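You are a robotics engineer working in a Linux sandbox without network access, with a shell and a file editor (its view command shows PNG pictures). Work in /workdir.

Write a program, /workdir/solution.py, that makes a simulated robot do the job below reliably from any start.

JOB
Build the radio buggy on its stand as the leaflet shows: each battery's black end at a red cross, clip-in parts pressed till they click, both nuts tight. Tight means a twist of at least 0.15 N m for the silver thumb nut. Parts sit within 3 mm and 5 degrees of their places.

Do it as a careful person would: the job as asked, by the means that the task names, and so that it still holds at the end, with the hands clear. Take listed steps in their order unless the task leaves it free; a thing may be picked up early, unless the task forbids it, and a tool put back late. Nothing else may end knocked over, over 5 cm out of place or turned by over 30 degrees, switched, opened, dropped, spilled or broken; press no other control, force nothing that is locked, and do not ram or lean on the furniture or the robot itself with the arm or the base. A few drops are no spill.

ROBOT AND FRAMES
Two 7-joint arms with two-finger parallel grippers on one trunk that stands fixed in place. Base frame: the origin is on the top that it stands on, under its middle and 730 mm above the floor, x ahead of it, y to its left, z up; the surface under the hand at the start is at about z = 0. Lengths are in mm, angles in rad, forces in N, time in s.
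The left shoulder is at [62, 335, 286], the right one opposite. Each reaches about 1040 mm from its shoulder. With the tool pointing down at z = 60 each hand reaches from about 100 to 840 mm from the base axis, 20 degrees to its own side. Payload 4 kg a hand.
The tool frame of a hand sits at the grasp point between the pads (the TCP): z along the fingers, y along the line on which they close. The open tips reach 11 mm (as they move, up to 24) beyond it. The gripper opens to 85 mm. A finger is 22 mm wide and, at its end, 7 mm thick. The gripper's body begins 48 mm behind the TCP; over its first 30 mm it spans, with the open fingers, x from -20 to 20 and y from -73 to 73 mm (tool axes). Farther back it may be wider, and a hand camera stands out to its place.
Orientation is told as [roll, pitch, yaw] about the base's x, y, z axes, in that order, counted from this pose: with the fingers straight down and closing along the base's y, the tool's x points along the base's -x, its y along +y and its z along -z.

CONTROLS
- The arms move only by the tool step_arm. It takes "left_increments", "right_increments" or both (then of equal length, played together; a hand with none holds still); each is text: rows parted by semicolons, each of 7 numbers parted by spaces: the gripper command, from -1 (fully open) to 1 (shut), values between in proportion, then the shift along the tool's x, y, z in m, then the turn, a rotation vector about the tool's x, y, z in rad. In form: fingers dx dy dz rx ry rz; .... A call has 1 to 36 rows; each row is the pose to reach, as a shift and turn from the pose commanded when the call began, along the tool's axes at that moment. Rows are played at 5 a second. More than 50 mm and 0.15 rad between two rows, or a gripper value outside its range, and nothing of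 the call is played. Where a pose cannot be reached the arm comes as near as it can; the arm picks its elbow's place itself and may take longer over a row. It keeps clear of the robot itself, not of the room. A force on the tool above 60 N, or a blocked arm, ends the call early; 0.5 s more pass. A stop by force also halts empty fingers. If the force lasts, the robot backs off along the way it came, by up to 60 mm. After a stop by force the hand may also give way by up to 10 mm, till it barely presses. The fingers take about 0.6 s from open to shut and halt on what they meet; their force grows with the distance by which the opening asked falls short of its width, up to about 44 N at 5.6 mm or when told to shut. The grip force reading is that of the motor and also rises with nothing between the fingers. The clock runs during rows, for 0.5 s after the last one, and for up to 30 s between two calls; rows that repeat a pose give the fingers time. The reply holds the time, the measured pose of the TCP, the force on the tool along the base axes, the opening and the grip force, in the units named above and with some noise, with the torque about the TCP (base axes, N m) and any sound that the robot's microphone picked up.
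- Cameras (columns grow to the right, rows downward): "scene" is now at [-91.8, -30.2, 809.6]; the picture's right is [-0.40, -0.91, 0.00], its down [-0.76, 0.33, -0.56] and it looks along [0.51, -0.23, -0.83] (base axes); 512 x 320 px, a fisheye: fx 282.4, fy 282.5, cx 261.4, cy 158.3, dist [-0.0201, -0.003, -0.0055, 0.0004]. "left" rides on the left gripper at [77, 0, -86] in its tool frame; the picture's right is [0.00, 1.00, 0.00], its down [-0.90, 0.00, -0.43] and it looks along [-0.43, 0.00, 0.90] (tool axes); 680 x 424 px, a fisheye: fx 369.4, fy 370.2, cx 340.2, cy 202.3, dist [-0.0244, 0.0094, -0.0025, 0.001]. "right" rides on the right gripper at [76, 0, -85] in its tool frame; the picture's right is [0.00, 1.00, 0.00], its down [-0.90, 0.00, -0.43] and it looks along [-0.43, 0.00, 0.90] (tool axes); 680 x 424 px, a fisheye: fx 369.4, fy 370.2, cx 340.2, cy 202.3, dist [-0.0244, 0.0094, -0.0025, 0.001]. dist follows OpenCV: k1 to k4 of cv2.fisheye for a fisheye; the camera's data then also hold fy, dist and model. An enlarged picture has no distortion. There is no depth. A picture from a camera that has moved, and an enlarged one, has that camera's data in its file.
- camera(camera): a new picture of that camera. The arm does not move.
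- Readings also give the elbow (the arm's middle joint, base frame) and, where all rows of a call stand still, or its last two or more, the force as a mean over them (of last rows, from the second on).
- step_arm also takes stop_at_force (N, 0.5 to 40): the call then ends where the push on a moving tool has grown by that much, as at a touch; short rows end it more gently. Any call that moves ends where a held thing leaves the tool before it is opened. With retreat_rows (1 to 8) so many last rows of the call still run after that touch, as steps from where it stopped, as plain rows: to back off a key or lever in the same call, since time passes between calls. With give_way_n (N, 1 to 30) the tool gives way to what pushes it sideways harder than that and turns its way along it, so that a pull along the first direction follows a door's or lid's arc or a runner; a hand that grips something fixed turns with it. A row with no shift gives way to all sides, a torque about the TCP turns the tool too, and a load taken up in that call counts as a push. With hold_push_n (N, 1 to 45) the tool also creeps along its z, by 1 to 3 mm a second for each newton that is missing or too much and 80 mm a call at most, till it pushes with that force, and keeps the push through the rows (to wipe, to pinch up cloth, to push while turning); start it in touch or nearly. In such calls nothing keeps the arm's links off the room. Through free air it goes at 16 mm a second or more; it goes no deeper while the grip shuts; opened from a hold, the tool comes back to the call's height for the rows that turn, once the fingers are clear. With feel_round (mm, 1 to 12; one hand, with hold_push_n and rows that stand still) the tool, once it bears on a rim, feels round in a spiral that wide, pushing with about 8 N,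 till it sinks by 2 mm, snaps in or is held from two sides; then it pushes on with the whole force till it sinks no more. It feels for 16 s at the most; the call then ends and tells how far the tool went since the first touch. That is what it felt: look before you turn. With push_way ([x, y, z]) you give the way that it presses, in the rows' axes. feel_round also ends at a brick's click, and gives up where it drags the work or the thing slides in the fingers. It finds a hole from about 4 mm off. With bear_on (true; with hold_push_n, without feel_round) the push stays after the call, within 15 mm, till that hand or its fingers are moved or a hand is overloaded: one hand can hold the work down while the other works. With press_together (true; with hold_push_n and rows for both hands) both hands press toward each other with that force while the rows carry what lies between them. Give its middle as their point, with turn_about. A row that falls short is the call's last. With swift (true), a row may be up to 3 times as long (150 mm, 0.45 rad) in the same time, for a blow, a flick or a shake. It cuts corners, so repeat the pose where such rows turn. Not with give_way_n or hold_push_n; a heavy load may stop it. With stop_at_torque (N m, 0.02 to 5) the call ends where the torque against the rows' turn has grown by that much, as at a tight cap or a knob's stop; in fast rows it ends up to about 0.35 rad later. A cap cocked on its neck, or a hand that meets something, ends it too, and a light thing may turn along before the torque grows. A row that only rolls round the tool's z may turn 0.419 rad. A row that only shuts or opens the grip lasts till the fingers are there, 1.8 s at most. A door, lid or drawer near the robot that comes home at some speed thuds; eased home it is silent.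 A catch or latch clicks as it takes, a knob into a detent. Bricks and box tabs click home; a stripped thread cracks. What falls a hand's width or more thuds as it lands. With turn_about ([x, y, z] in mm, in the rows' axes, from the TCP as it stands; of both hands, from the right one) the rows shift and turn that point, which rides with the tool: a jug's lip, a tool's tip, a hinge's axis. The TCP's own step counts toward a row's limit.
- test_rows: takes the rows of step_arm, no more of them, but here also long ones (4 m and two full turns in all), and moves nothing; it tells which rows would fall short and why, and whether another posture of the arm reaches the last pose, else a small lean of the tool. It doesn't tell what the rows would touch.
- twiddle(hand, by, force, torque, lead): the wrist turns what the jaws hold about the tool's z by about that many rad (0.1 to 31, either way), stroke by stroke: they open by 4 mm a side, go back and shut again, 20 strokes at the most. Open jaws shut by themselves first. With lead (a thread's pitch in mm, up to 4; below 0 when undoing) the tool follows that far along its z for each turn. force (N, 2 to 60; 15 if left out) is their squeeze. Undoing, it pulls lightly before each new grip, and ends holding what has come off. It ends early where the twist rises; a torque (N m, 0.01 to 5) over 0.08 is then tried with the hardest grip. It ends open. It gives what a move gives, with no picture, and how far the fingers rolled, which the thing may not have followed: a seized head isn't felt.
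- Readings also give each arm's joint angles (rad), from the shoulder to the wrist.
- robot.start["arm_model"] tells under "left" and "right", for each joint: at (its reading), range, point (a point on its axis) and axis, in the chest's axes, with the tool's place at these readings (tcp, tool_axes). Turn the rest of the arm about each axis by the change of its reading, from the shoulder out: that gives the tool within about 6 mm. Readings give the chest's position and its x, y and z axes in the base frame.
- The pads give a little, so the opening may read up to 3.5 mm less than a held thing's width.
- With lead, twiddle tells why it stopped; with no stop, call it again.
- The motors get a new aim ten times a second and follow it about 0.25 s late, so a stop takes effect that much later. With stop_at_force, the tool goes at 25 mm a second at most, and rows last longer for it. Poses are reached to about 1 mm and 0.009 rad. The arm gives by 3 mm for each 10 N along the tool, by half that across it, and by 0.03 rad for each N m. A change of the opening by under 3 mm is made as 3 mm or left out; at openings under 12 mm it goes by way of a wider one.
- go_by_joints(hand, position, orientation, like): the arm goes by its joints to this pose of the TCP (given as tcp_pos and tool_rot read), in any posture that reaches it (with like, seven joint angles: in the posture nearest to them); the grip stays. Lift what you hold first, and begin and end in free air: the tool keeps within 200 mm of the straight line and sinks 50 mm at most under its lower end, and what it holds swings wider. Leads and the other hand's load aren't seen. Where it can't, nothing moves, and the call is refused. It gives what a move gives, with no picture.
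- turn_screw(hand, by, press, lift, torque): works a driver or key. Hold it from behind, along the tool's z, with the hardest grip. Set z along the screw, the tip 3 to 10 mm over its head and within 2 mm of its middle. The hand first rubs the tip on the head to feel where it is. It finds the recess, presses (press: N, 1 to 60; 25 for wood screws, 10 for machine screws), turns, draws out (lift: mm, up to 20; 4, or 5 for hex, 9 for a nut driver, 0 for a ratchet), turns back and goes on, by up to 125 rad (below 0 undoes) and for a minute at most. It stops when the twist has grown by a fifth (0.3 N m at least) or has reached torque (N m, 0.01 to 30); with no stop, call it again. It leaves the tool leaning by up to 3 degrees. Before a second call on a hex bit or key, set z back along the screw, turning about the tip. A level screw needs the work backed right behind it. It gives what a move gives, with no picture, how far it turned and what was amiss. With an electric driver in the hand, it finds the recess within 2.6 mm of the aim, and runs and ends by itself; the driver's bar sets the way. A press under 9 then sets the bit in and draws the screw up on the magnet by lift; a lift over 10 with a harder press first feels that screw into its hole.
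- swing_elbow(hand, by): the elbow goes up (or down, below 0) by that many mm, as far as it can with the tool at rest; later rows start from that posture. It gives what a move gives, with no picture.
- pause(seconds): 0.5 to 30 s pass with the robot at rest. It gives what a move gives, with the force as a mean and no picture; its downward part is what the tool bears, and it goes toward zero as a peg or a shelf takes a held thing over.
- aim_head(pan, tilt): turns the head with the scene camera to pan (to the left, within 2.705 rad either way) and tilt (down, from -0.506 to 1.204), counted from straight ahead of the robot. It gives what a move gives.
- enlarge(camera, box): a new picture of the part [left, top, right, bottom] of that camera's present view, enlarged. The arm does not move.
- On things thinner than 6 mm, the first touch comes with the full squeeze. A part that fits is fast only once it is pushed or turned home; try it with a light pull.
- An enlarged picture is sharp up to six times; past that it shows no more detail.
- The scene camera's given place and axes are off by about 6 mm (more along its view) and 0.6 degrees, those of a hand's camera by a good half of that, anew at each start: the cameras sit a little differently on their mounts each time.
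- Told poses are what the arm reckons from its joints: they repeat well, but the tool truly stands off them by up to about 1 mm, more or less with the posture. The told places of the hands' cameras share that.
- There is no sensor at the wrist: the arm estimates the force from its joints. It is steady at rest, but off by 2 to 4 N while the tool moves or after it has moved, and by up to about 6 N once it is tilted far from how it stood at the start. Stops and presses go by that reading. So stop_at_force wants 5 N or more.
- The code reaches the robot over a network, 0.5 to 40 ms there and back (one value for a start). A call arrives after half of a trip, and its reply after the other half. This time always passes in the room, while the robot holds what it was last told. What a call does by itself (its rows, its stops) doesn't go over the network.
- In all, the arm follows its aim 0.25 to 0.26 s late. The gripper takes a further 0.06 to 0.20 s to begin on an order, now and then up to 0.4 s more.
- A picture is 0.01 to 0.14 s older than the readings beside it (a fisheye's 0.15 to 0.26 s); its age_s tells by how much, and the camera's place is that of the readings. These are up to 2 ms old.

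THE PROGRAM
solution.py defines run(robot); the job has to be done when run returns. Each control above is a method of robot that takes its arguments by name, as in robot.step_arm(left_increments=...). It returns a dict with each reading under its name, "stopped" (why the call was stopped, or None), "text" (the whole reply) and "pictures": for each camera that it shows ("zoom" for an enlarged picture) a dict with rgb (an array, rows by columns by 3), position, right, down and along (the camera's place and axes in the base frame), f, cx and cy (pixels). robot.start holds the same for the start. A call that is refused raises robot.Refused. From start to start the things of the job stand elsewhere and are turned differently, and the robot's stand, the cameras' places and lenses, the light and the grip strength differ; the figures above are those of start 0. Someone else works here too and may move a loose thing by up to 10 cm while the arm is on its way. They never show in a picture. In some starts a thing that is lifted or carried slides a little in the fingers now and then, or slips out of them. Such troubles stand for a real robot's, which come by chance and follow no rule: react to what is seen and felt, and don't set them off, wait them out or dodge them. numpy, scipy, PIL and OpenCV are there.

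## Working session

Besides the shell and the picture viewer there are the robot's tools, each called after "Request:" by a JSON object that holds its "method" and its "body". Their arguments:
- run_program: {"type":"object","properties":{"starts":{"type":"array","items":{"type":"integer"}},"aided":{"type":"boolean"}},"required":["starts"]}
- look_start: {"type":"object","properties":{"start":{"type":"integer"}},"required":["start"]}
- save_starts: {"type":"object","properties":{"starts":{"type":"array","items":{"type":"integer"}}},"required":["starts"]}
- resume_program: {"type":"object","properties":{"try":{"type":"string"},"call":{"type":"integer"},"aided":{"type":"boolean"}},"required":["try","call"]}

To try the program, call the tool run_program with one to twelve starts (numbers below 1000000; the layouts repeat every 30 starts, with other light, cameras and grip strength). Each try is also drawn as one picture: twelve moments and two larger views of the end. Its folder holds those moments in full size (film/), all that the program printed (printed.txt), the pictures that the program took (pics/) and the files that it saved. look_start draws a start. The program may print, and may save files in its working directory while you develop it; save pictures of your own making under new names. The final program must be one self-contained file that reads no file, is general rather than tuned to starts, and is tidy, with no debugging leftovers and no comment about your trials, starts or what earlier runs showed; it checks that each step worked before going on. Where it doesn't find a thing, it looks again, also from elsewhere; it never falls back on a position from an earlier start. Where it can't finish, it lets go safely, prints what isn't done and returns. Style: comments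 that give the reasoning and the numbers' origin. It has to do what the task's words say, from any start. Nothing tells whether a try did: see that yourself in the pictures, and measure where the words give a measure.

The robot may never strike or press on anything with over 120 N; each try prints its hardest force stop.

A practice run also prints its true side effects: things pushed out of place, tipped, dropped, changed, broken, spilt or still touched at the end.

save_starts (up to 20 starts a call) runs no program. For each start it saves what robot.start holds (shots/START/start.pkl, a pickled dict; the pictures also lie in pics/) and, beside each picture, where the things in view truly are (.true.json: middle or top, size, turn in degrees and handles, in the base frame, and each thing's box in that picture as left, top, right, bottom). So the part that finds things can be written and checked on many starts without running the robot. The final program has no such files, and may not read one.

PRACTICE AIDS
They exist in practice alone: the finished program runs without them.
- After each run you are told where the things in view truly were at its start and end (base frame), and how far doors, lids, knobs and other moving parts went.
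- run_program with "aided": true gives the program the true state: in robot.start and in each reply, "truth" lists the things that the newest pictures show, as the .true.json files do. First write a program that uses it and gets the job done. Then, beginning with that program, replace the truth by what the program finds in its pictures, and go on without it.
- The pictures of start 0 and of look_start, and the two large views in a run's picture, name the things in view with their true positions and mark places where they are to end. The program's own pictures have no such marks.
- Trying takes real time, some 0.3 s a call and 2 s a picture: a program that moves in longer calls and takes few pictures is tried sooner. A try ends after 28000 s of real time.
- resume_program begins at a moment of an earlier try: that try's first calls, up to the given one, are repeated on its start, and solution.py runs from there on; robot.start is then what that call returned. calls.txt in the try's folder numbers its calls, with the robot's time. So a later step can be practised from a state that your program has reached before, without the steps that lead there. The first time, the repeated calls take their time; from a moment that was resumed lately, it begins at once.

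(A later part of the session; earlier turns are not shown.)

```bash
cd /workdir && cat src/a_geom.py src/b_models.py src/c_vision.py
```

```text
import itertools
import time

import cv2
import numpy as np
from scipy.spatial import ConvexHull
from scipy.spatial.transform import Rotation

X, Y, Z = np.eye(3)


# ---------------------------------------------------------------- geometry (mm, rad)

def unit(v):
    v = np.asarray(v, float)
    return v / (np.linalg.norm(v, axis=-1, keepdims=True) + 1e-12)


def turn(vector):
    """The 4 x 4 pose that turns by a rotation vector."""
    T = np.eye(4)
    T[:3, :3] = cv2.Rodrigues(np.asarray(vector, float))[0]
    return T


def shift(x, y=None, z=None):
    T = np.eye(4)
    T[:3, 3] = x if y is None else (x, y, z)
    return T


def frame(x_axis, y_axis, z_axis, origin):
    T = shift(origin)
    T[:3, :3] = np.column_stack([x_axis, y_axis, z_axis])
    return T


def inv(T):
    out = np.eye(4)
    out[:3, :3] = T[:3, :3].T
    out[:3, 3] = -T[:3, :3].T @ T[:3, 3]
    return out


def carry(T, points):
    return np.asarray(points, float) @ T[:3, :3].T + T[:3, 3]


def rotvec(T):
    return Rotation.from_matrix(T[:3, :3]).as_rotvec()


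def nudged(T, twist):
    """T shifted by twist[:3] and turned by twist[3:] about its own origin, both in the outer axes."""
    out = T.copy()
    out[:3, :3] = turn(twist[3:])[:3, :3] @ T[:3, :3]
    out[:3, 3] += twist[:3]
    return out


def between(A, B, share):
    """The pose that lies this share of the way from A to B."""
    return nudged(A, share * np.r_[B[:3, 3] - A[:3, 3], rotvec(B @ inv(A))])


def apart(A, B):
    """Distance and angle between two poses."""
    return np.linalg.norm(A[:3, 3] - B[:3, 3]), np.linalg.norm(rotvec(B @ inv(A)))


def box(xs, ys, zs, paint, bevel=None):
    """A block. bevel = (height, inset in x, inset in y) draws its top in, like the chassis' lead-ins."""
    if bevel is None:
        return np.array(list(itertools.product(xs, ys, zs)), float), paint
    h, dx, dy = bevel
    (x0, x1), (y0, y1) = sorted(xs), sorted(ys)
    lower = itertools.product(xs, ys, (zs[0], zs[1] - h))
    upper = itertools.product((x0 + dx, x1 - dx), (y0 + dy, y1 - dy), zs[1:])
    return np.array([*lower, *upper], float), paint


def prism(axis, outline, span, paint):
    """An outline, given in the two other coordinates, drawn out along an axis (0, 1 or 2)."""
    return np.array([np.insert(np.array(p, float), axis, s) for s in span for p in outline]), paint


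def lathe(axis, profile, paint, at=(0, 0), sides=24):
    """A round piece from (place along the axis, radius) pairs."""
    angles = np.arange(sides) * 2 * np.pi / sides
    # Corners lie a little outside the circle and flats as much inside it.
    ring = np.c_[np.cos(angles), np.sin(angles)] * 2 / (1 + np.cos(np.pi / sides))
    return np.vstack([np.insert(ring * r + at, axis, s, axis=1) for s, r in profile]), paint


def moved(T, pieces):
    return [(carry(T, corners), paint) for corners, paint in pieces]


class Solid:
    """A union of convex, painted pieces, for ray casting, clearance tests and edge prediction."""

    def __init__(self, pieces):
        self.pieces = pieces
        self.corners = np.vstack([corners for corners, _ in pieces])
        self.paints = np.array([PAINTS.index(paint) for _, paint in pieces])
        planes, self.first, ends, sides, owner = [], [], [], [], []
        base = 0
        for k, (corners, _) in enumerate(pieces):
            hull = ConvexHull(corners)
            self.first.append(sum(map(len, planes)))
            _, once = np.unique(hull.equations.round(4) + 0.0, axis=0, return_index=True)
            planes.append(hull.equations[once])
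            normals = hull.equations[:, :3]
            for a, (triangle, neighbours) in enumerate(zip(hull.simplices, hull.neighbors)):
                for opposite, b in enumerate(neighbours):
                    if a < b and normals[a] @ normals[b] < 0.99999:
                        ends.append(base + np.delete(triangle, opposite))
                        sides.append((normals[a], normals[b]))
                        owner.append(k)
            base += len(corners)
        self.planes = np.vstack(planes).astype(np.float32)
        self.ends, self.sides, self.owner = np.array(ends), np.array(sides), np.array(owner)
        # Facets of round pieces meet at under 25 degrees and show no line between them.
        self.creased = (self.sides[:, 0] * self.sides[:, 1]).sum(1) < np.cos(0.45)
        self.low, self.high = self.corners.min(0), self.corners.max(0)
        self.middle = (self.low + self.high) / 2
        self.radius = np.linalg.norm(self.corners - self.middle, axis=1).max()

    def cast(self, origin, rays):
        """For each ray, how many of its lengths away it enters the solid (inf if never), and the paint there."""
        closing = rays.astype(np.float32) @ self.planes[:, :3].T
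        closing[np.abs(closing) < 1e-7] = 1e-7
        reach = -(self.planes[:, :3] @ origin.astype(np.float32) + self.planes[:, 3]) / closing
        enter = np.maximum.reduceat(np.where(closing < 0, reach, 0), self.first, axis=1)
        leave = np.minimum.reduceat(np.where(closing > 0, reach, np.inf), self.first, axis=1)
        enter[enter >= leave] = np.inf
        return enter.min(1), self.paints[enter.argmin(1)]

    def clearance(self, points):
        """A lower bound on each point's distance from the solid; negative inside it."""
        out = np.maximum(self.low - points, points - self.high).max(1)
        near = out < 25
        if near.any():
            heights = points[near].astype(np.float32) @ self.planes[:, :3].T + self.planes[:, 3]
            out[near] = np.maximum(out[near], np.maximum.reduceat(heights, self.first, axis=1).min(1))
        return out

    def along_edges(self, chosen, spacing):
        """Evenly spaced samples on the chosen edges: the edge and the share of its length."""
        lengths = np.linalg.norm(np.diff(self.corners[self.ends[chosen]], axis=1)[:, 0], axis=1)
        total = np.cumsum(lengths)
        marks = np.arange(spacing / 2, total[-1], spacing)
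        k = np.searchsorted(total, marks)
        return chosen[k], 1 - (total[k] - marks) / lengths[k]


class Thing:
    """A solid at a pose."""

    def __init__(self, solid, pose, name=''):
        self.solid, self.pose, self.name = solid, pose, name

    @property
    def middle(self):
        return carry(self.pose, self.solid.middle)

    def cast(self, origin, rays):
        back = inv(self.pose)
        return self.solid.cast(carry(back, origin), rays @ back[:3, :3].T)

    def clearance(self, points):
        return self.solid.clearance(carry(inv(self.pose), points))


# ---------------------------------------------------------------- what the things look like

# Typical colours under the room's light.
COLOURS = {
    'table': (150, 135, 95), 'wood': (160, 110, 72), 'grey': (125, 125, 130), 'blue': (42, 72, 140),
    'green': (48, 118, 62), 'purple': (85, 42, 125), 'red': (180, 40, 40), 'orange': (195, 100, 32),
    'yellow': (170, 125, 28), 'black': (38, 38, 42), 'white': (210, 205, 195), 'steel': (165, 165, 165),
    'brass': (190, 150, 60), 'hole': (45, 42, 36), 'mirror': (140, 130, 100), 'finger': (40, 40, 38),
}
PAINTS = list(COLOURS)
LOG_COLOURS = np.log(np.array(list(COLOURS.values()), float) + 6)
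# These may show any brightness and take on the colour of what is near them.
SHINY = np.isin(PAINTS, ('steel', 'brass', 'hole', 'mirror'))


# ---------------------------------------------------------------- fitting models to pictures

class View:
    """An enlarged picture (so a plain pinhole one) with the pose of its camera."""

    def __init__(self, picture, mount=None):
        self.rgb = picture['rgb']
        right, along = unit(picture['right']), unit(picture['along'])
        right = unit(right - along * (right @ along))
        self.told = frame(right, np.cross(along, right), along, picture['position'])
        self.told_f = picture['f']
        # Pixel centres are at whole numbers here, at halves in the camera's data.
        self.centre = np.array([picture['cx'], picture['cy']]) - 0.5
        self.mount = Mount() if mount is None else mount
        self.size = np.array(self.rgb.shape[1::-1])
        # In logarithms, light level and colour cast drop out of every difference.
        self.log = np.log(cv2.GaussianBlur(self.rgb.astype(np.float32), (0, 0), 0.9) + 6)

    @property
    def pose(self):
        return self.told @ self.mount.offset

    @property
    def f(self):
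        return self.told_f * self.mount.lens

    def pixels(self, points):
        local = carry(inv(self.pose), points)
        return self.centre + self.f * local[..., :2] / np.maximum(local[..., 2:], 1)

    def rays(self, pixels):
        """Rays through pixels, of unit depth."""
        flat = (np.asarray(pixels, float) - self.centre) / self.f
        return np.concatenate([flat, np.ones_like(flat[..., :1])], -1) @ self.pose[:3, :3].T

    def on_level(self, pixels, z):
        rays, origin = self.rays(pixels), self.pose[:3, 3]
        return origin + rays * (z - origin[2]) / np.minimum(rays[..., 2:], -1e-3)

    def sees(self, pixels, border=0):
        return ((pixels >= border) & (pixels <= self.size - 1 - border)).all(-1)

    def cast(self, things, pixels):
        """Depth and paint of the nearest of the things at each pixel; the table where there is none."""
        rays, origin = self.rays(pixels), self.pose[:3, 3]
        depth, paint = np.full(len(rays), np.inf), np.full(len(rays), PAINTS.index('table'))
        for thing in things:
            off = np.linalg.norm(np.cross(unit(rays), thing.middle - origin), axis=1)
            near = np.flatnonzero(off < thing.solid.radius)
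            if len(near):
                reach, its_paint = thing.cast(origin, rays[near])
                closer = reach < depth[near]
                depth[near[closer]], paint[near[closer]] = reach[closer], its_paint[closer]
        return depth, paint


class Mount:
    """How a camera truly sits relative to its told pose, and its true focal length over the told one."""

    def __init__(self):
        self.offset, self.lens = np.eye(4), 1.0


def sample(image, pixels):
    pixels = pixels.astype(np.float32)
    return cv2.remap(image, pixels[..., 0], pixels[..., 1], cv2.INTER_LINEAR, borderMode=cv2.BORDER_REPLICATE)


def stress_hue(steps):
    """Log colour steps with the change of hue stressed: shadows and shading change only brightness."""
    grey = steps.mean(-1, keepdims=True)
    return (grey + 2.5 * (steps - grey)) / np.sqrt(3)


class Edges:
    """Points on the visible edges of a thing, each with the picture's edges that lie near it.

    Offsets are in mm at the point's distance, along the edge's normal in the picture.
    """

    def __init__(self, view, thing, others, reach, count=400):
        solid, eye = thing.solid, view.pose[:3, 3]
        ends = solid.corners[solid.ends]
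        facing = np.einsum('esk,ek->es', solid.sides, carry(inv(thing.pose), eye) - ends[:, 0]) > 0
        drawn = (facing[:, 0] != facing[:, 1]) | (facing.all(1) & solid.creased)
        at = view.pixels(carry(thing.pose, ends))
        drawn &= ((at.max(1) > 0) & (at.min(1) < view.size)).all(1)
        drawn = np.flatnonzero(drawn)
        self.count = 0
        if not len(drawn):
            return
        length = np.linalg.norm(ends[drawn, 1] - ends[drawn, 0], axis=1).sum()
        edge, share = solid.along_edges(drawn, max(0.5, length / (2 * count)))
        direction = unit(ends[edge, 1] - ends[edge, 0]) @ thing.pose[:3, :3].T
        points = carry(thing.pose, ends[edge, 0] + share[:, None] * (ends[edge, 1] - ends[edge, 0]))
        pixels = view.pixels(points)
        tangent = view.pixels(points + direction) - pixels
        depth = (points - eye) @ view.pose[:3, 2]
        scale = view.f / np.maximum(depth, 1)
        keep = np.flatnonzero(view.sees(pixels, 4) & (depth > 20) & (np.linalg.norm(tangent, axis=1) > 0.25 * scale))
        scene = [thing, *others]
        keep = keep[view.cast(scene, pixels[keep])[0] > depth[keep] - 0.4]
        self.count = len(keep)
        if not self.count:
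            return
        self.edge, self.share, self.points = edge[keep], share[keep], points[keep]
        self.pixels, tangent, scale = pixels[keep], unit(tangent[keep]), scale[keep, None]
        self.normal = tangent[:, ::-1] * (1, -1)
        # How the offset changes when the point moves, and when the focal length does.
        flat = (self.pixels - view.centre) / view.f
        spread = (self.normal * flat).sum(1)
        self.slope = np.c_[self.normal, -spread] @ view.pose[:3, :3].T
        self.lens_slope = spread * depth[keep]
        before, after = (view.cast(scene, self.pixels + side * 0.25 * scale * self.normal)[1] for side in (-1, 1))
        self.paints = np.c_[before, after]
        self._find_steps(view, tangent, scale, reach)

    def _find_steps(self, view, tangent, scale, reach):
        half = int(np.clip(reach * np.median(scale), 3, 60)) + 2
        across = np.arange(-half, half + 1)[None, :, None] * self.normal[:, None]
        profile = np.mean([sample(view.log, self.pixels[:, None] + across + t * tangent[:, None])
                           for t in (-3, -1.5, 0, 1.5, 3)], axis=0)
        steps = stress_hue(profile[:, 2:] - profile[:, :-2])
        strength = np.linalg.norm(steps, axis=2)
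        # Between two paints the step must go the way that their colours lead one to expect.
        before, after = self.paints.T
        expected = stress_hue(LOG_COLOURS[after] - LOG_COLOURS[before])
        self.telling = (np.linalg.norm(expected, axis=1) > 0.35) & ~SHINY[before] & ~SHINY[after]
        agreeing = np.einsum('nsk,nk->ns', steps, unit(expected)).clip(0)
        strength = np.where(self.telling[:, None], agreeing ** 2 / (strength + 1e-6) + 0.1 * strength, strength)
        left, here, right = strength[:, :-2], strength[:, 1:-1], strength[:, 2:]
        peaks = np.where((here > left) & (here >= right), here, 0)
        best = np.argsort(-peaks, axis=1)[:, :8]
        left, here, right, peaks = (np.take_along_axis(a, best, 1) for a in (left, here, right, peaks))
        fine = (0.5 * (left - right) / np.minimum(left - 2 * here + right, -1e-6)).clip(-0.5, 0.5)
        self.offsets = (best - (half - 2) + fine) / scale
        # Grain and wood texture make steps of up to about 0.03; real edges 0.1 and more.
        self.trust = peaks ** 2 / (peaks ** 2 + 0.06 ** 2) * (0.5 + 0.5 * peaks / (peaks.max(1, keepdims=True) + 1e-6))
        self.trust *= np.where(before != after, 1, 0.6)[:, None]
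        self.pixel_size = 1 / scale[:, 0]

    def match(self, predicted, blur):
        """Each point's likely offset and the weight it deserves, if it lies near the predicted offset."""
        blur = np.maximum(blur, 0.7 * self.pixel_size)[:, None]
        odds = self.trust * np.exp(-0.5 * ((self.offsets - predicted[:, None]) / blur) ** 2)
        total = odds.sum(1)
        return (odds * self.offsets).sum(1) / (total + 1e-9), total / (total + 0.15)

    def pose_slopes(self, origin):
        return np.c_[self.slope, np.cross(self.points - origin, self.slope)]

    def mount_slopes(self, view):
        slopes = -self.pose_slopes(view.pose[:3, 3])
        axes = view.pose[:3, :3]
        return np.c_[slopes[:, :3] @ axes, slopes[:, 3:] @ axes, self.lens_slope]

    def support(self):
        """The share of the points between two paints that have a clear edge of the picture on them."""
        blur = np.maximum(0.4, 1.2 * self.pixel_size)[:, None]
        found = (self.trust * np.exp(-0.5 * (self.offsets / blur) ** 2)).max(1).clip(0, 0.6) / 0.6
        weight = np.where(self.paints[:, 0] != self.paints[:, 1], 1, 0.25)
        return found @ weight / weight.sum()


def solve_edges(terms, stiffness, pull, reach):
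    """The step in the unknowns that best lays the models' edges on the pictures' edges.

    terms: (Edges, slopes of their offsets by the unknowns). The prior, a stiffness matrix, draws the
    step towards pull. Matching starts as wide as the reach and narrows, so that no single wrong edge decides.
    """
    step = np.zeros(len(pull))
    for blur in np.geomspace(reach / 2, min(0.2, reach / 2), 10):
        normal, side = stiffness.copy(), stiffness @ pull
        for edges, slopes in terms:
            offsets, weights = edges.match(slopes @ step, blur)
            # Errors along one edge go together, so a view counts like some 40 points of 0.15 mm each.
            weights = weights * min(1, 40 / edges.count) / 0.15 ** 2
            normal += slopes.T @ (slopes * weights[:, None])
            side += slopes.T @ (weights * offsets)
        step = np.linalg.solve(normal, side)
    return step


def fit(views, thing, others, doubt, reaches=(3, 1.2, 0.6), axes=None):
    """Refines the thing's pose; returns how well the pictures' edges support it, from 0 to 1.

    doubt: how far the pose may be off, three shifts and three turns along the given axes (the base's by default).
    others: what else is in sight, one list for each view.
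    """
    start = thing.pose
    basis = np.kron(np.eye(2), np.eye(3) if axes is None else axes[:3, :3])
    stiffness = basis @ np.diag(np.asarray(doubt, float) ** -2) @ basis.T
    for reach in (*reaches, None):
        found = [Edges(view, thing, rest, reach or 1) for view, rest in zip(views, others)]
        found = [edges for edges in found if edges.count > 10]
        if not found:
            return 0.0
        if reach is None:
            return float(np.mean([edges.support() for edges in found]))
        pull = np.r_[start[:3, 3] - thing.pose[:3, 3], rotvec(start @ inv(thing.pose))]
        terms = [(edges, edges.pose_slopes(thing.pose[:3, 3])) for edges in found]
        thing.pose = nudged(thing.pose, solve_edges(terms, stiffness, pull, reach))
```

```bash
cd /workdir && cat src/d_arm.py tools/dev.py solution.py | head -420
```

```text
# ---------------------------------------------------------------- the arms

TOOL_DOWN = np.diag([-1.0, 1.0, -1.0, 1.0])     # the tool's pose at roll = pitch = yaw = 0
FULL_GAP = 85.0


class Chain:
    """Kinematics of one arm, from robot.start['arm_model']."""

    def __init__(self, start, name):
        model = start['arm_model'][name]
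        chest = frame(*start['chest axes'], start['chest position'])
        self.at = np.array(model['at'])
        self.limit = np.array(model['range'])
        self.points = carry(chest, model['point'])
        self.axes = unit(np.array(model['axis']) @ chest[:3, :3].T)
        self.tool = chest @ frame(*model['tool_axes'], model['tcp'])
        # With all joints at zero the arm stands upright, its axes along z and y in turn.
        self.upright_tool, points, axes = (a[0] for a in self.forward(np.zeros(7)))
        self.signs = np.sign(axes.sum(1))
        self.shoulder = np.r_[points[0, :2], points[1, 2]]
        self.upper, self.fore = points[3, 2] - points[1, 2], points[5, 2] - points[3, 2]
        self.wrist_to_tcp = self.upright_tool[2, 3] - points[5, 2]

    def forward(self, joints):
        """For each row of joint angles: the tool's pose, and a point on each joint's axis, and that axis."""
        joints = np.atleast_2d(joints)
        n = len(joints)
        turns = Rotation.from_rotvec(((joints - self.at)[..., None] * self.axes).reshape(-1, 3))
        turns = turns.as_matrix().reshape(n, 7, 3, 3)
        T = np.tile(np.eye(4), (n, 1, 1))
        points, axes = np.empty((n, 7, 3)), np.empty((n, 7, 3))
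        for i in range(7):
            R = T[:, :3, :3].copy()
            points[:, i], axes[:, i] = R @ self.points[i] + T[:, :3, 3], R @ self.axes[i]
            T[:, :3, :3] = R @ turns[:, i]
            T[:, :3, 3] = points[:, i] - T[:, :3, :3] @ self.points[i]
        return T @ self.tool, points, axes

    def posture(self, pose, swivel=0.0):
        """Joint angles for a pose with the elbow up, or swivelled from there; None if a joint is near its end."""
        line = pose[:3, 3] - self.wrist_to_tcp * pose[:3, 2] - self.shoulder
        span = np.linalg.norm(line)
        bend = (span ** 2 - self.upper ** 2 - self.fore ** 2) / (2 * self.upper * self.fore)
        if abs(bend) > 0.93:
            return None
        bend = np.arccos(bend)
        lift = np.arctan2(self.fore * np.sin(bend), self.upper + self.fore * np.cos(bend))
        bearing = np.arctan2(line[1], line[0])
        upper = turn(Z * bearing) @ turn(Y * np.arccos(line[2] / span)) @ turn(Z * swivel) @ turn(-Y * lift)
        first = zyz(upper)
        if abs(wrapped(first[0] - bearing)) > np.pi / 2:
            first = wrapped(np.array([first[0] + np.pi, -first[1], first[2] + np.pi]))
        last = zyz((upper @ turn(Y * bend))[:3, :3].T @ pose[:3, :3] @ self.upright_tool[:3, :3].T)
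        joints = np.r_[first, bend, last] * self.signs
        if abs(last[0]) > 2.2:
            joints[4:] = wrapped(np.array([joints[4] + np.pi, -joints[5], joints[6] + np.pi]))
        # The margins leave room for small corrections; a straight wrist would make those slow and wide.
        spare = np.minimum(joints - self.limit[:, 0], self.limit[:, 1] - joints)
        if (spare < (0.15, 0.1, 0.15, 0.06, 0.15, 0.08, 0.15)).any() or abs(joints[5]) < 0.15:
            return None
        return joints


def zyz(R):
    middle = np.arccos(np.clip(R[2, 2], -1, 1))
    return np.array([np.arctan2(R[1, 2], R[0, 2]), middle, np.arctan2(R[2, 1], -R[2, 0])])


def wrapped(angle):
    return (angle + np.pi) % (2 * np.pi) - np.pi


class Session:
    """The robot with its latest readings."""

    def __init__(self, robot):
        self.robot, self.reading = robot, robot.start

    def call(self, control, **arguments):
        self.reading = getattr(self.robot, control)(**arguments)
        return self.reading

    def enlarge(self, camera, box_, mount=None):
        reply = self.robot.enlarge(camera=camera, box=[int(round(v)) for v in box_])
        return View(reply['pictures']['zoom'], mount)


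class Hand:
    """One arm with its gripper and camera."""

    def __init__(self, session, name):
        self.session, self.name = session, name
        self.chain = Chain(session.robot.start, name)
        self.mount = Mount()
        self.lens = session.robot.start['pictures'][name]
        self.told_camera = inv(self.pose) @ View(self.lens).told
        self.asked_gap = FULL_GAP

    def read(self, key):
        return np.array(self.session.reading[f'{self.name}_{key}'], float)

    @property
    def pose(self):
        T = np.eye(4)
        T[:3, :3] = Rotation.from_euler('xyz', self.read('tool_rot')).as_matrix()
        return shift(self.read('tcp_pos')) @ T @ TOOL_DOWN

    @property
    def joints(self):
        return self.read('joint angles')

    @property
    def gap(self):
        return float(self.read('finger_gap'))

    @property
    def camera(self):
        """The camera's pose in the tool's frame."""
        return self.told_camera @ self.mount.offset

    def play(self, poses, **options):
        """Plays poses as rows. They count from the measured pose, which also takes out the arm's standing error."""
        back, grip = inv(self.pose), 1 - 2 * self.asked_gap / FULL_GAP
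        steps = [back @ pose for pose in poses]
        rows = ';'.join(' '.join(f'{v:.6f}' for v in (grip, *step[:3, 3] / 1000, *rotvec(step))) for step in steps)
        return self.session.call('step_arm', **{f'{self.name}_increments': rows}, **options)

    def slide(self, goal, speed=150, **options):
        """Goes straight to the goal at this speed in mm/s; rows last 0.2 s."""
        start = self.pose
        distance, angle = apart(start, goal)
        count = int(np.clip(np.ceil(max(distance / (0.2 * speed), angle / 0.1)), 1, 35))
        return self.play([between(start, goal, k / count) for k in range(1, count + 1)] + [goal], **options)

    def set_gap(self, gap):
        self.asked_gap = float(np.clip(gap, 0, FULL_GAP))
        return self.play([self.pose] * 2)

    def go(self, joints):
        pose = self.chain.forward(joints)[0][0]
        orientation = Rotation.from_matrix((pose @ TOOL_DOWN)[:3, :3]).as_euler('xyz')
        return self.session.call('go_by_joints', hand=self.name, position=pose[:3, 3].tolist(),
                                 orientation=orientation.tolist(), like=joints.tolist())

    def look(self, point, radius):
        """An enlarged picture of a ball round the point."""
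        x, y, z = carry(inv(self.pose @ self.camera), point)
        off = np.arctan2(np.hypot(x, y), z)
        # A fisheye's pixels count angles; its small distortion does not matter for choosing a box.
        centre = np.array([self.lens['cx'], self.lens['cy']]) + self.lens['f'] * off * unit([x, y])
        half = max(57, self.lens['f'] * np.arctan(radius / np.linalg.norm([x, y, z])))   # 57 is six times
        size = np.array(self.lens['rgb'].shape[1::-1])
        centre = np.clip(centre, 30, size - 30)
        return self.session.enlarge(self.name, [*np.maximum(centre - half, 0), *np.minimum(centre + half, size)], self.mount)

    def pose_to_see(self, point, bearing, tilt, distance):
        """The tool's pose that aims the camera at the point, tilted from straight down towards the bearing."""
        along = np.array([np.sin(tilt) * np.cos(bearing), np.sin(tilt) * np.sin(bearing), -np.cos(tilt)])
        right = np.array([-np.sin(bearing), np.cos(bearing), 0])
        return frame(right, np.cross(along, right), along, point - distance * along) @ inv(self.camera)


import json
np.set_printoptions(suppress=True, precision=2, linewidth=200)
def keep(name, view, hand=None, **extra):
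    cv2.imwrite(name + '.png', view.rgb[..., ::-1])
    T = view.told
    d = dict(position=T[:3, 3].tolist(), right=T[:3, 0].tolist(), down=T[:3, 1].tolist(), along=T[:3, 2].tolist(), f=view.told_f,
             cx=view.centre[0] + 0.5, cy=view.centre[1] + 0.5, mount=view.mount.offset.tolist(), **extra)
    if hand is not None: d.update(arm=hand.name, tool=hand.pose.tolist(), gap=hand.gap)
    json.dump(d, open(name + '.json', 'w'))
def odd(r):
    known = ('time_s', 'left_', 'right_', 'chest', 'head pan', 'left joints allow', 'right joints allow')
    return ' | '.join(l for l in r['text'].split('\n') if not l.startswith(known))
import itertools
import time

import cv2
import numpy as np
from scipy.spatial import ConvexHull
from scipy.spatial.transform import Rotation

X, Y, Z = np.eye(3)


# ---------------------------------------------------------------- geometry (mm, rad)

def unit(v):
    v = np.asarray(v, float)
    return v / (np.linalg.norm(v, axis=-1, keepdims=True) + 1e-12)


def turn(vector):
    """The 4 x 4 pose that turns by a rotation vector."""
    T = np.eye(4)
    T[:3, :3] = cv2.Rodrigues(np.asarray(vector, float))[0]
    return T


def shift(x, y=None, z=None):
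    T = np.eye(4)
    T[:3, 3] = x if y is None else (x, y, z)
    return T


def frame(x_axis, y_axis, z_axis, origin):
    T = shift(origin)
    T[:3, :3] = np.column_stack([x_axis, y_axis, z_axis])
    return T


def inv(T):
    out = np.eye(4)
    out[:3, :3] = T[:3, :3].T
    out[:3, 3] = -T[:3, :3].T @ T[:3, 3]
    return out


def carry(T, points):
    return np.asarray(points, float) @ T[:3, :3].T + T[:3, 3]


def rotvec(T):
    return Rotation.from_matrix(T[:3, :3]).as_rotvec()


def nudged(T, twist):
    """T shifted by twist[:3] and turned by twist[3:] about its own origin, both in the outer axes."""
    out = T.copy()
    out[:3, :3] = turn(twist[3:])[:3, :3] @ T[:3, :3]
    out[:3, 3] += twist[:3]
    return out


def between(A, B, share):
    """The pose that lies this share of the way from A to B."""
    return nudged(A, share * np.r_[B[:3, 3] - A[:3, 3], rotvec(B @ inv(A))])


def apart(A, B):
    """Distance and angle between two poses."""
    return np.linalg.norm(A[:3, 3] - B[:3, 3]), np.linalg.norm(rotvec(B @ inv(A)))


def box(xs, ys, zs, paint, bevel=None):
    """A block. bevel = (height, inset in x, inset in y) draws its top in, like the chassis' lead-ins."""
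    if bevel is None:
        return np.array(list(itertools.product(xs, ys, zs)), float), paint
    h, dx, dy = bevel
    (x0, x1), (y0, y1) = sorted(xs), sorted(ys)
    lower = itertools.product(xs, ys, (zs[0], zs[1] - h))
    upper = itertools.product((x0 + dx, x1 - dx), (y0 + dy, y1 - dy), zs[1:])
    return np.array([*lower, *upper], float), paint


def prism(axis, outline, span, paint):
    """An outline, given in the two other coordinates, drawn out along an axis (0, 1 or 2)."""
    return np.array([np.insert(np.array(p, float), axis, s) for s in span for p in outline]), paint


def lathe(axis, profile, paint, at=(0, 0), sides=24):
    """A round piece from (place along the axis, radius) pairs."""
    angles = np.arange(sides) * 2 * np.pi / sides
    # Corners lie a little outside the circle and flats as much inside it.
    ring = np.c_[np.cos(angles), np.sin(angles)] * 2 / (1 + np.cos(np.pi / sides))
    return np.vstack([np.insert(ring * r + at, axis, s, axis=1) for s, r in profile]), paint


def moved(T, pieces):
    return [(carry(T, corners), paint) for corners, paint in pieces]


class Solid:
    """A union of convex, painted pieces, for ray casting, clearance tests and edge prediction."""

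    def __init__(self, pieces):
        self.pieces = pieces
        self.corners = np.vstack([corners for corners, _ in pieces])
        self.paints = np.array([PAINTS.index(paint) for _, paint in pieces])
        planes, self.first, ends, sides, owner = [], [], [], [], []
        base = 0
        for k, (corners, _) in enumerate(pieces):
            hull = ConvexHull(corners)
            self.first.append(sum(map(len, planes)))
            _, once = np.unique(hull.equations.round(4) + 0.0, axis=0, return_index=True)
            planes.append(hull.equations[once])
            normals = hull.equations[:, :3]
            for a, (triangle, neighbours) in enumerate(zip(hull.simplices, hull.neighbors)):
                for opposite, b in enumerate(neighbours):
                    if a < b and normals[a] @ normals[b] < 0.99999:
                        ends.append(base + np.delete(triangle, opposite))
                        sides.append((normals[a], normals[b]))
                        owner.append(k)
            base += len(corners)
        self.planes = np.vstack(planes).astype(np.float32)
        self.ends, self.sides, self.owner = np.array(ends), np.array(sides), np.array(owner)
        # Facets of round pieces meet at under 25 degrees and show no line between them.
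        self.creased = (self.sides[:, 0] * self.sides[:, 1]).sum(1) < np.cos(0.45)
        self.low, self.high = self.corners.min(0), self.corners.max(0)
        self.middle = (self.low + self.high) / 2
        self.radius = np.linalg.norm(self.corners - self.middle, axis=1).max()

    def cast(self, origin, rays):
        """For each ray, how many of its lengths away it enters the solid (inf if never), and the paint there."""
        closing = rays.astype(np.float32) @ self.planes[:, :3].T
        closing[np.abs(closing) < 1e-7] = 1e-7
        reach = -(self.planes[:, :3] @ origin.astype(np.float32) + self.planes[:, 3]) / closing
        enter = np.maximum.reduceat(np.where(closing < 0, reach, 0), self.first, axis=1)
        leave = np.minimum.reduceat(np.where(closing > 0, reach, np.inf), self.first, axis=1)
        enter[enter >= leave] = np.inf
        return enter.min(1), self.paints[enter.argmin(1)]

    def clearance(self, points):
        """A lower bound on each point's distance from the solid; negative inside it."""
        out = np.maximum(self.low - points, points - self.high).max(1)
        near = out < 25
        if near.any():
            heights = points[near].astype(np.float32) @ self.planes[:, :3].T + self.planes[:, 3]
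            out[near] = np.maximum(out[near], np.maximum.reduceat(heights, self.first, axis=1).min(1))
        return out

    def along_edges(self, chosen, spacing):
        """Evenly spaced samples on the chosen edges: the edge and the share of its length."""
        lengths = np.linalg.norm(np.diff(self.corners[self.ends[chosen]], axis=1)[:, 0], axis=1)
        total = np.cumsum(lengths)
        marks = np.arange(spacing / 2, total[-1], spacing)
        k = np.searchsorted(total, marks)
        return chosen[k], 1 - (total[k] - marks) / lengths[k]


class Thing:
    """A solid at a pose."""

    def __init__(self, solid, pose, name=''):
        self.solid, self.pose, self.name = solid, pose, name

    @property
    def middle(self):
        return carry(self.pose, self.solid.middle)

    def cast(self, origin, rays):
        back = inv(self.pose)
        return self.solid.cast(carry(back, origin), rays @ back[:3, :3].T)

    def clearance(self, points):
        return self.solid.clearance(carry(inv(self.pose), points))


# ---------------------------------------------------------------- what the things look like

# Typical colours under the room's light.
COLOURS = {
    'table': (150, 135, 95), 'wood': (160, 110, 72), 'grey': (125, 125, 130), 'blue': (42, 72, 140),
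    'green': (48, 118, 62), 'purple': (85, 42, 125), 'red': (180, 40, 40), 'orange': (195, 100, 32),
    'yellow': (170, 125, 28), 'black': (38, 38, 42), 'white': (210, 205, 195), 'steel': (165, 165, 165),
    'brass': (190, 150, 60), 'hole': (45, 42, 36), 'mirror': (140, 130, 100), 'finger': (40, 40, 38),
}
PAINTS = list(COLOURS)
LOG_COLOURS = np.log(np.array(list(COLOURS.values()), float) + 6)
# These may show any brightness and take on the colour of what is near them.
SHINY = np.isin(PAINTS, ('steel', 'brass', 'hole', 'mirror'))


# ---------------------------------------------------------------- fitting models to pictures

class View:
    """An enlarged picture (so a plain pinhole one) with the pose of its camera."""

    def __init__(self, picture, mount=None):
        self.rgb = picture['rgb']
        right, along = unit(picture['right']), unit(picture['along'])
        right = unit(right - along * (right @ along))
        self.told = frame(right, np.cross(along, right), along, picture['position'])
        self.told_f = picture['f']
        # Pixel centres are at whole numbers here, at halves in the camera's data.
        self.centre = np.array([picture['cx'], picture['cy']]) - 0.5
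        self.mount = Mount() if mount is None else mount
        self.size = np.array(self.rgb.shape[1::-1])
        # In logarithms, light level and colour cast drop out of every difference.
        self.log = np.log(cv2.GaussianBlur(self.rgb.astype(np.float32), (0, 0), 0.9) + 6)

    @property
    def pose(self):
        return self.told @ self.mount.offset

    @property
    def f(self):
        return self.told_f * self.mount.lens

    def pixels(self, points):
        local = carry(inv(self.pose), points)
        return self.centre + self.f * local[..., :2] / np.maximum(local[..., 2:], 1)

    def rays(self, pixels):
        """Rays through pixels, of unit depth."""
        flat = (np.asarray(pixels, float) - self.centre) / self.f
        return np.concatenate([flat, np.ones_like(flat[..., :1])], -1) @ self.pose[:3, :3].T

    def on_level(self, pixels, z):
        rays, origin = self.rays(pixels), self.pose[:3, 3]
        return origin + rays * (z - origin[2]) / np.minimum(rays[..., 2:], -1e-3)

    def sees(self, pixels, border=0):
        return ((pixels >= border) & (pixels <= self.size - 1 - border)).all(-1)

    def cast(self, things, pixels):
        """Depth and paint of the nearest of the things at each pixel; the table where there is none."""
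        rays, origin = self.rays(pixels), self.pose[:3, 3]
        depth, paint = np.full(len(rays), np.inf), np.full(len(rays), PAINTS.index('table'))
        for thing in things:
            off = np.linalg.norm(np.cross(unit(rays), thing.middle - origin), axis=1)
            near = np.flatnonzero(off < thing.solid.radius)
            if len(near):
                reach, its_paint = thing.cast(origin, rays[near])
                closer = reach < depth[near]
                depth[near[closer]], paint[near[closer]] = reach[closer], its_paint[closer]
        return depth, paint
```

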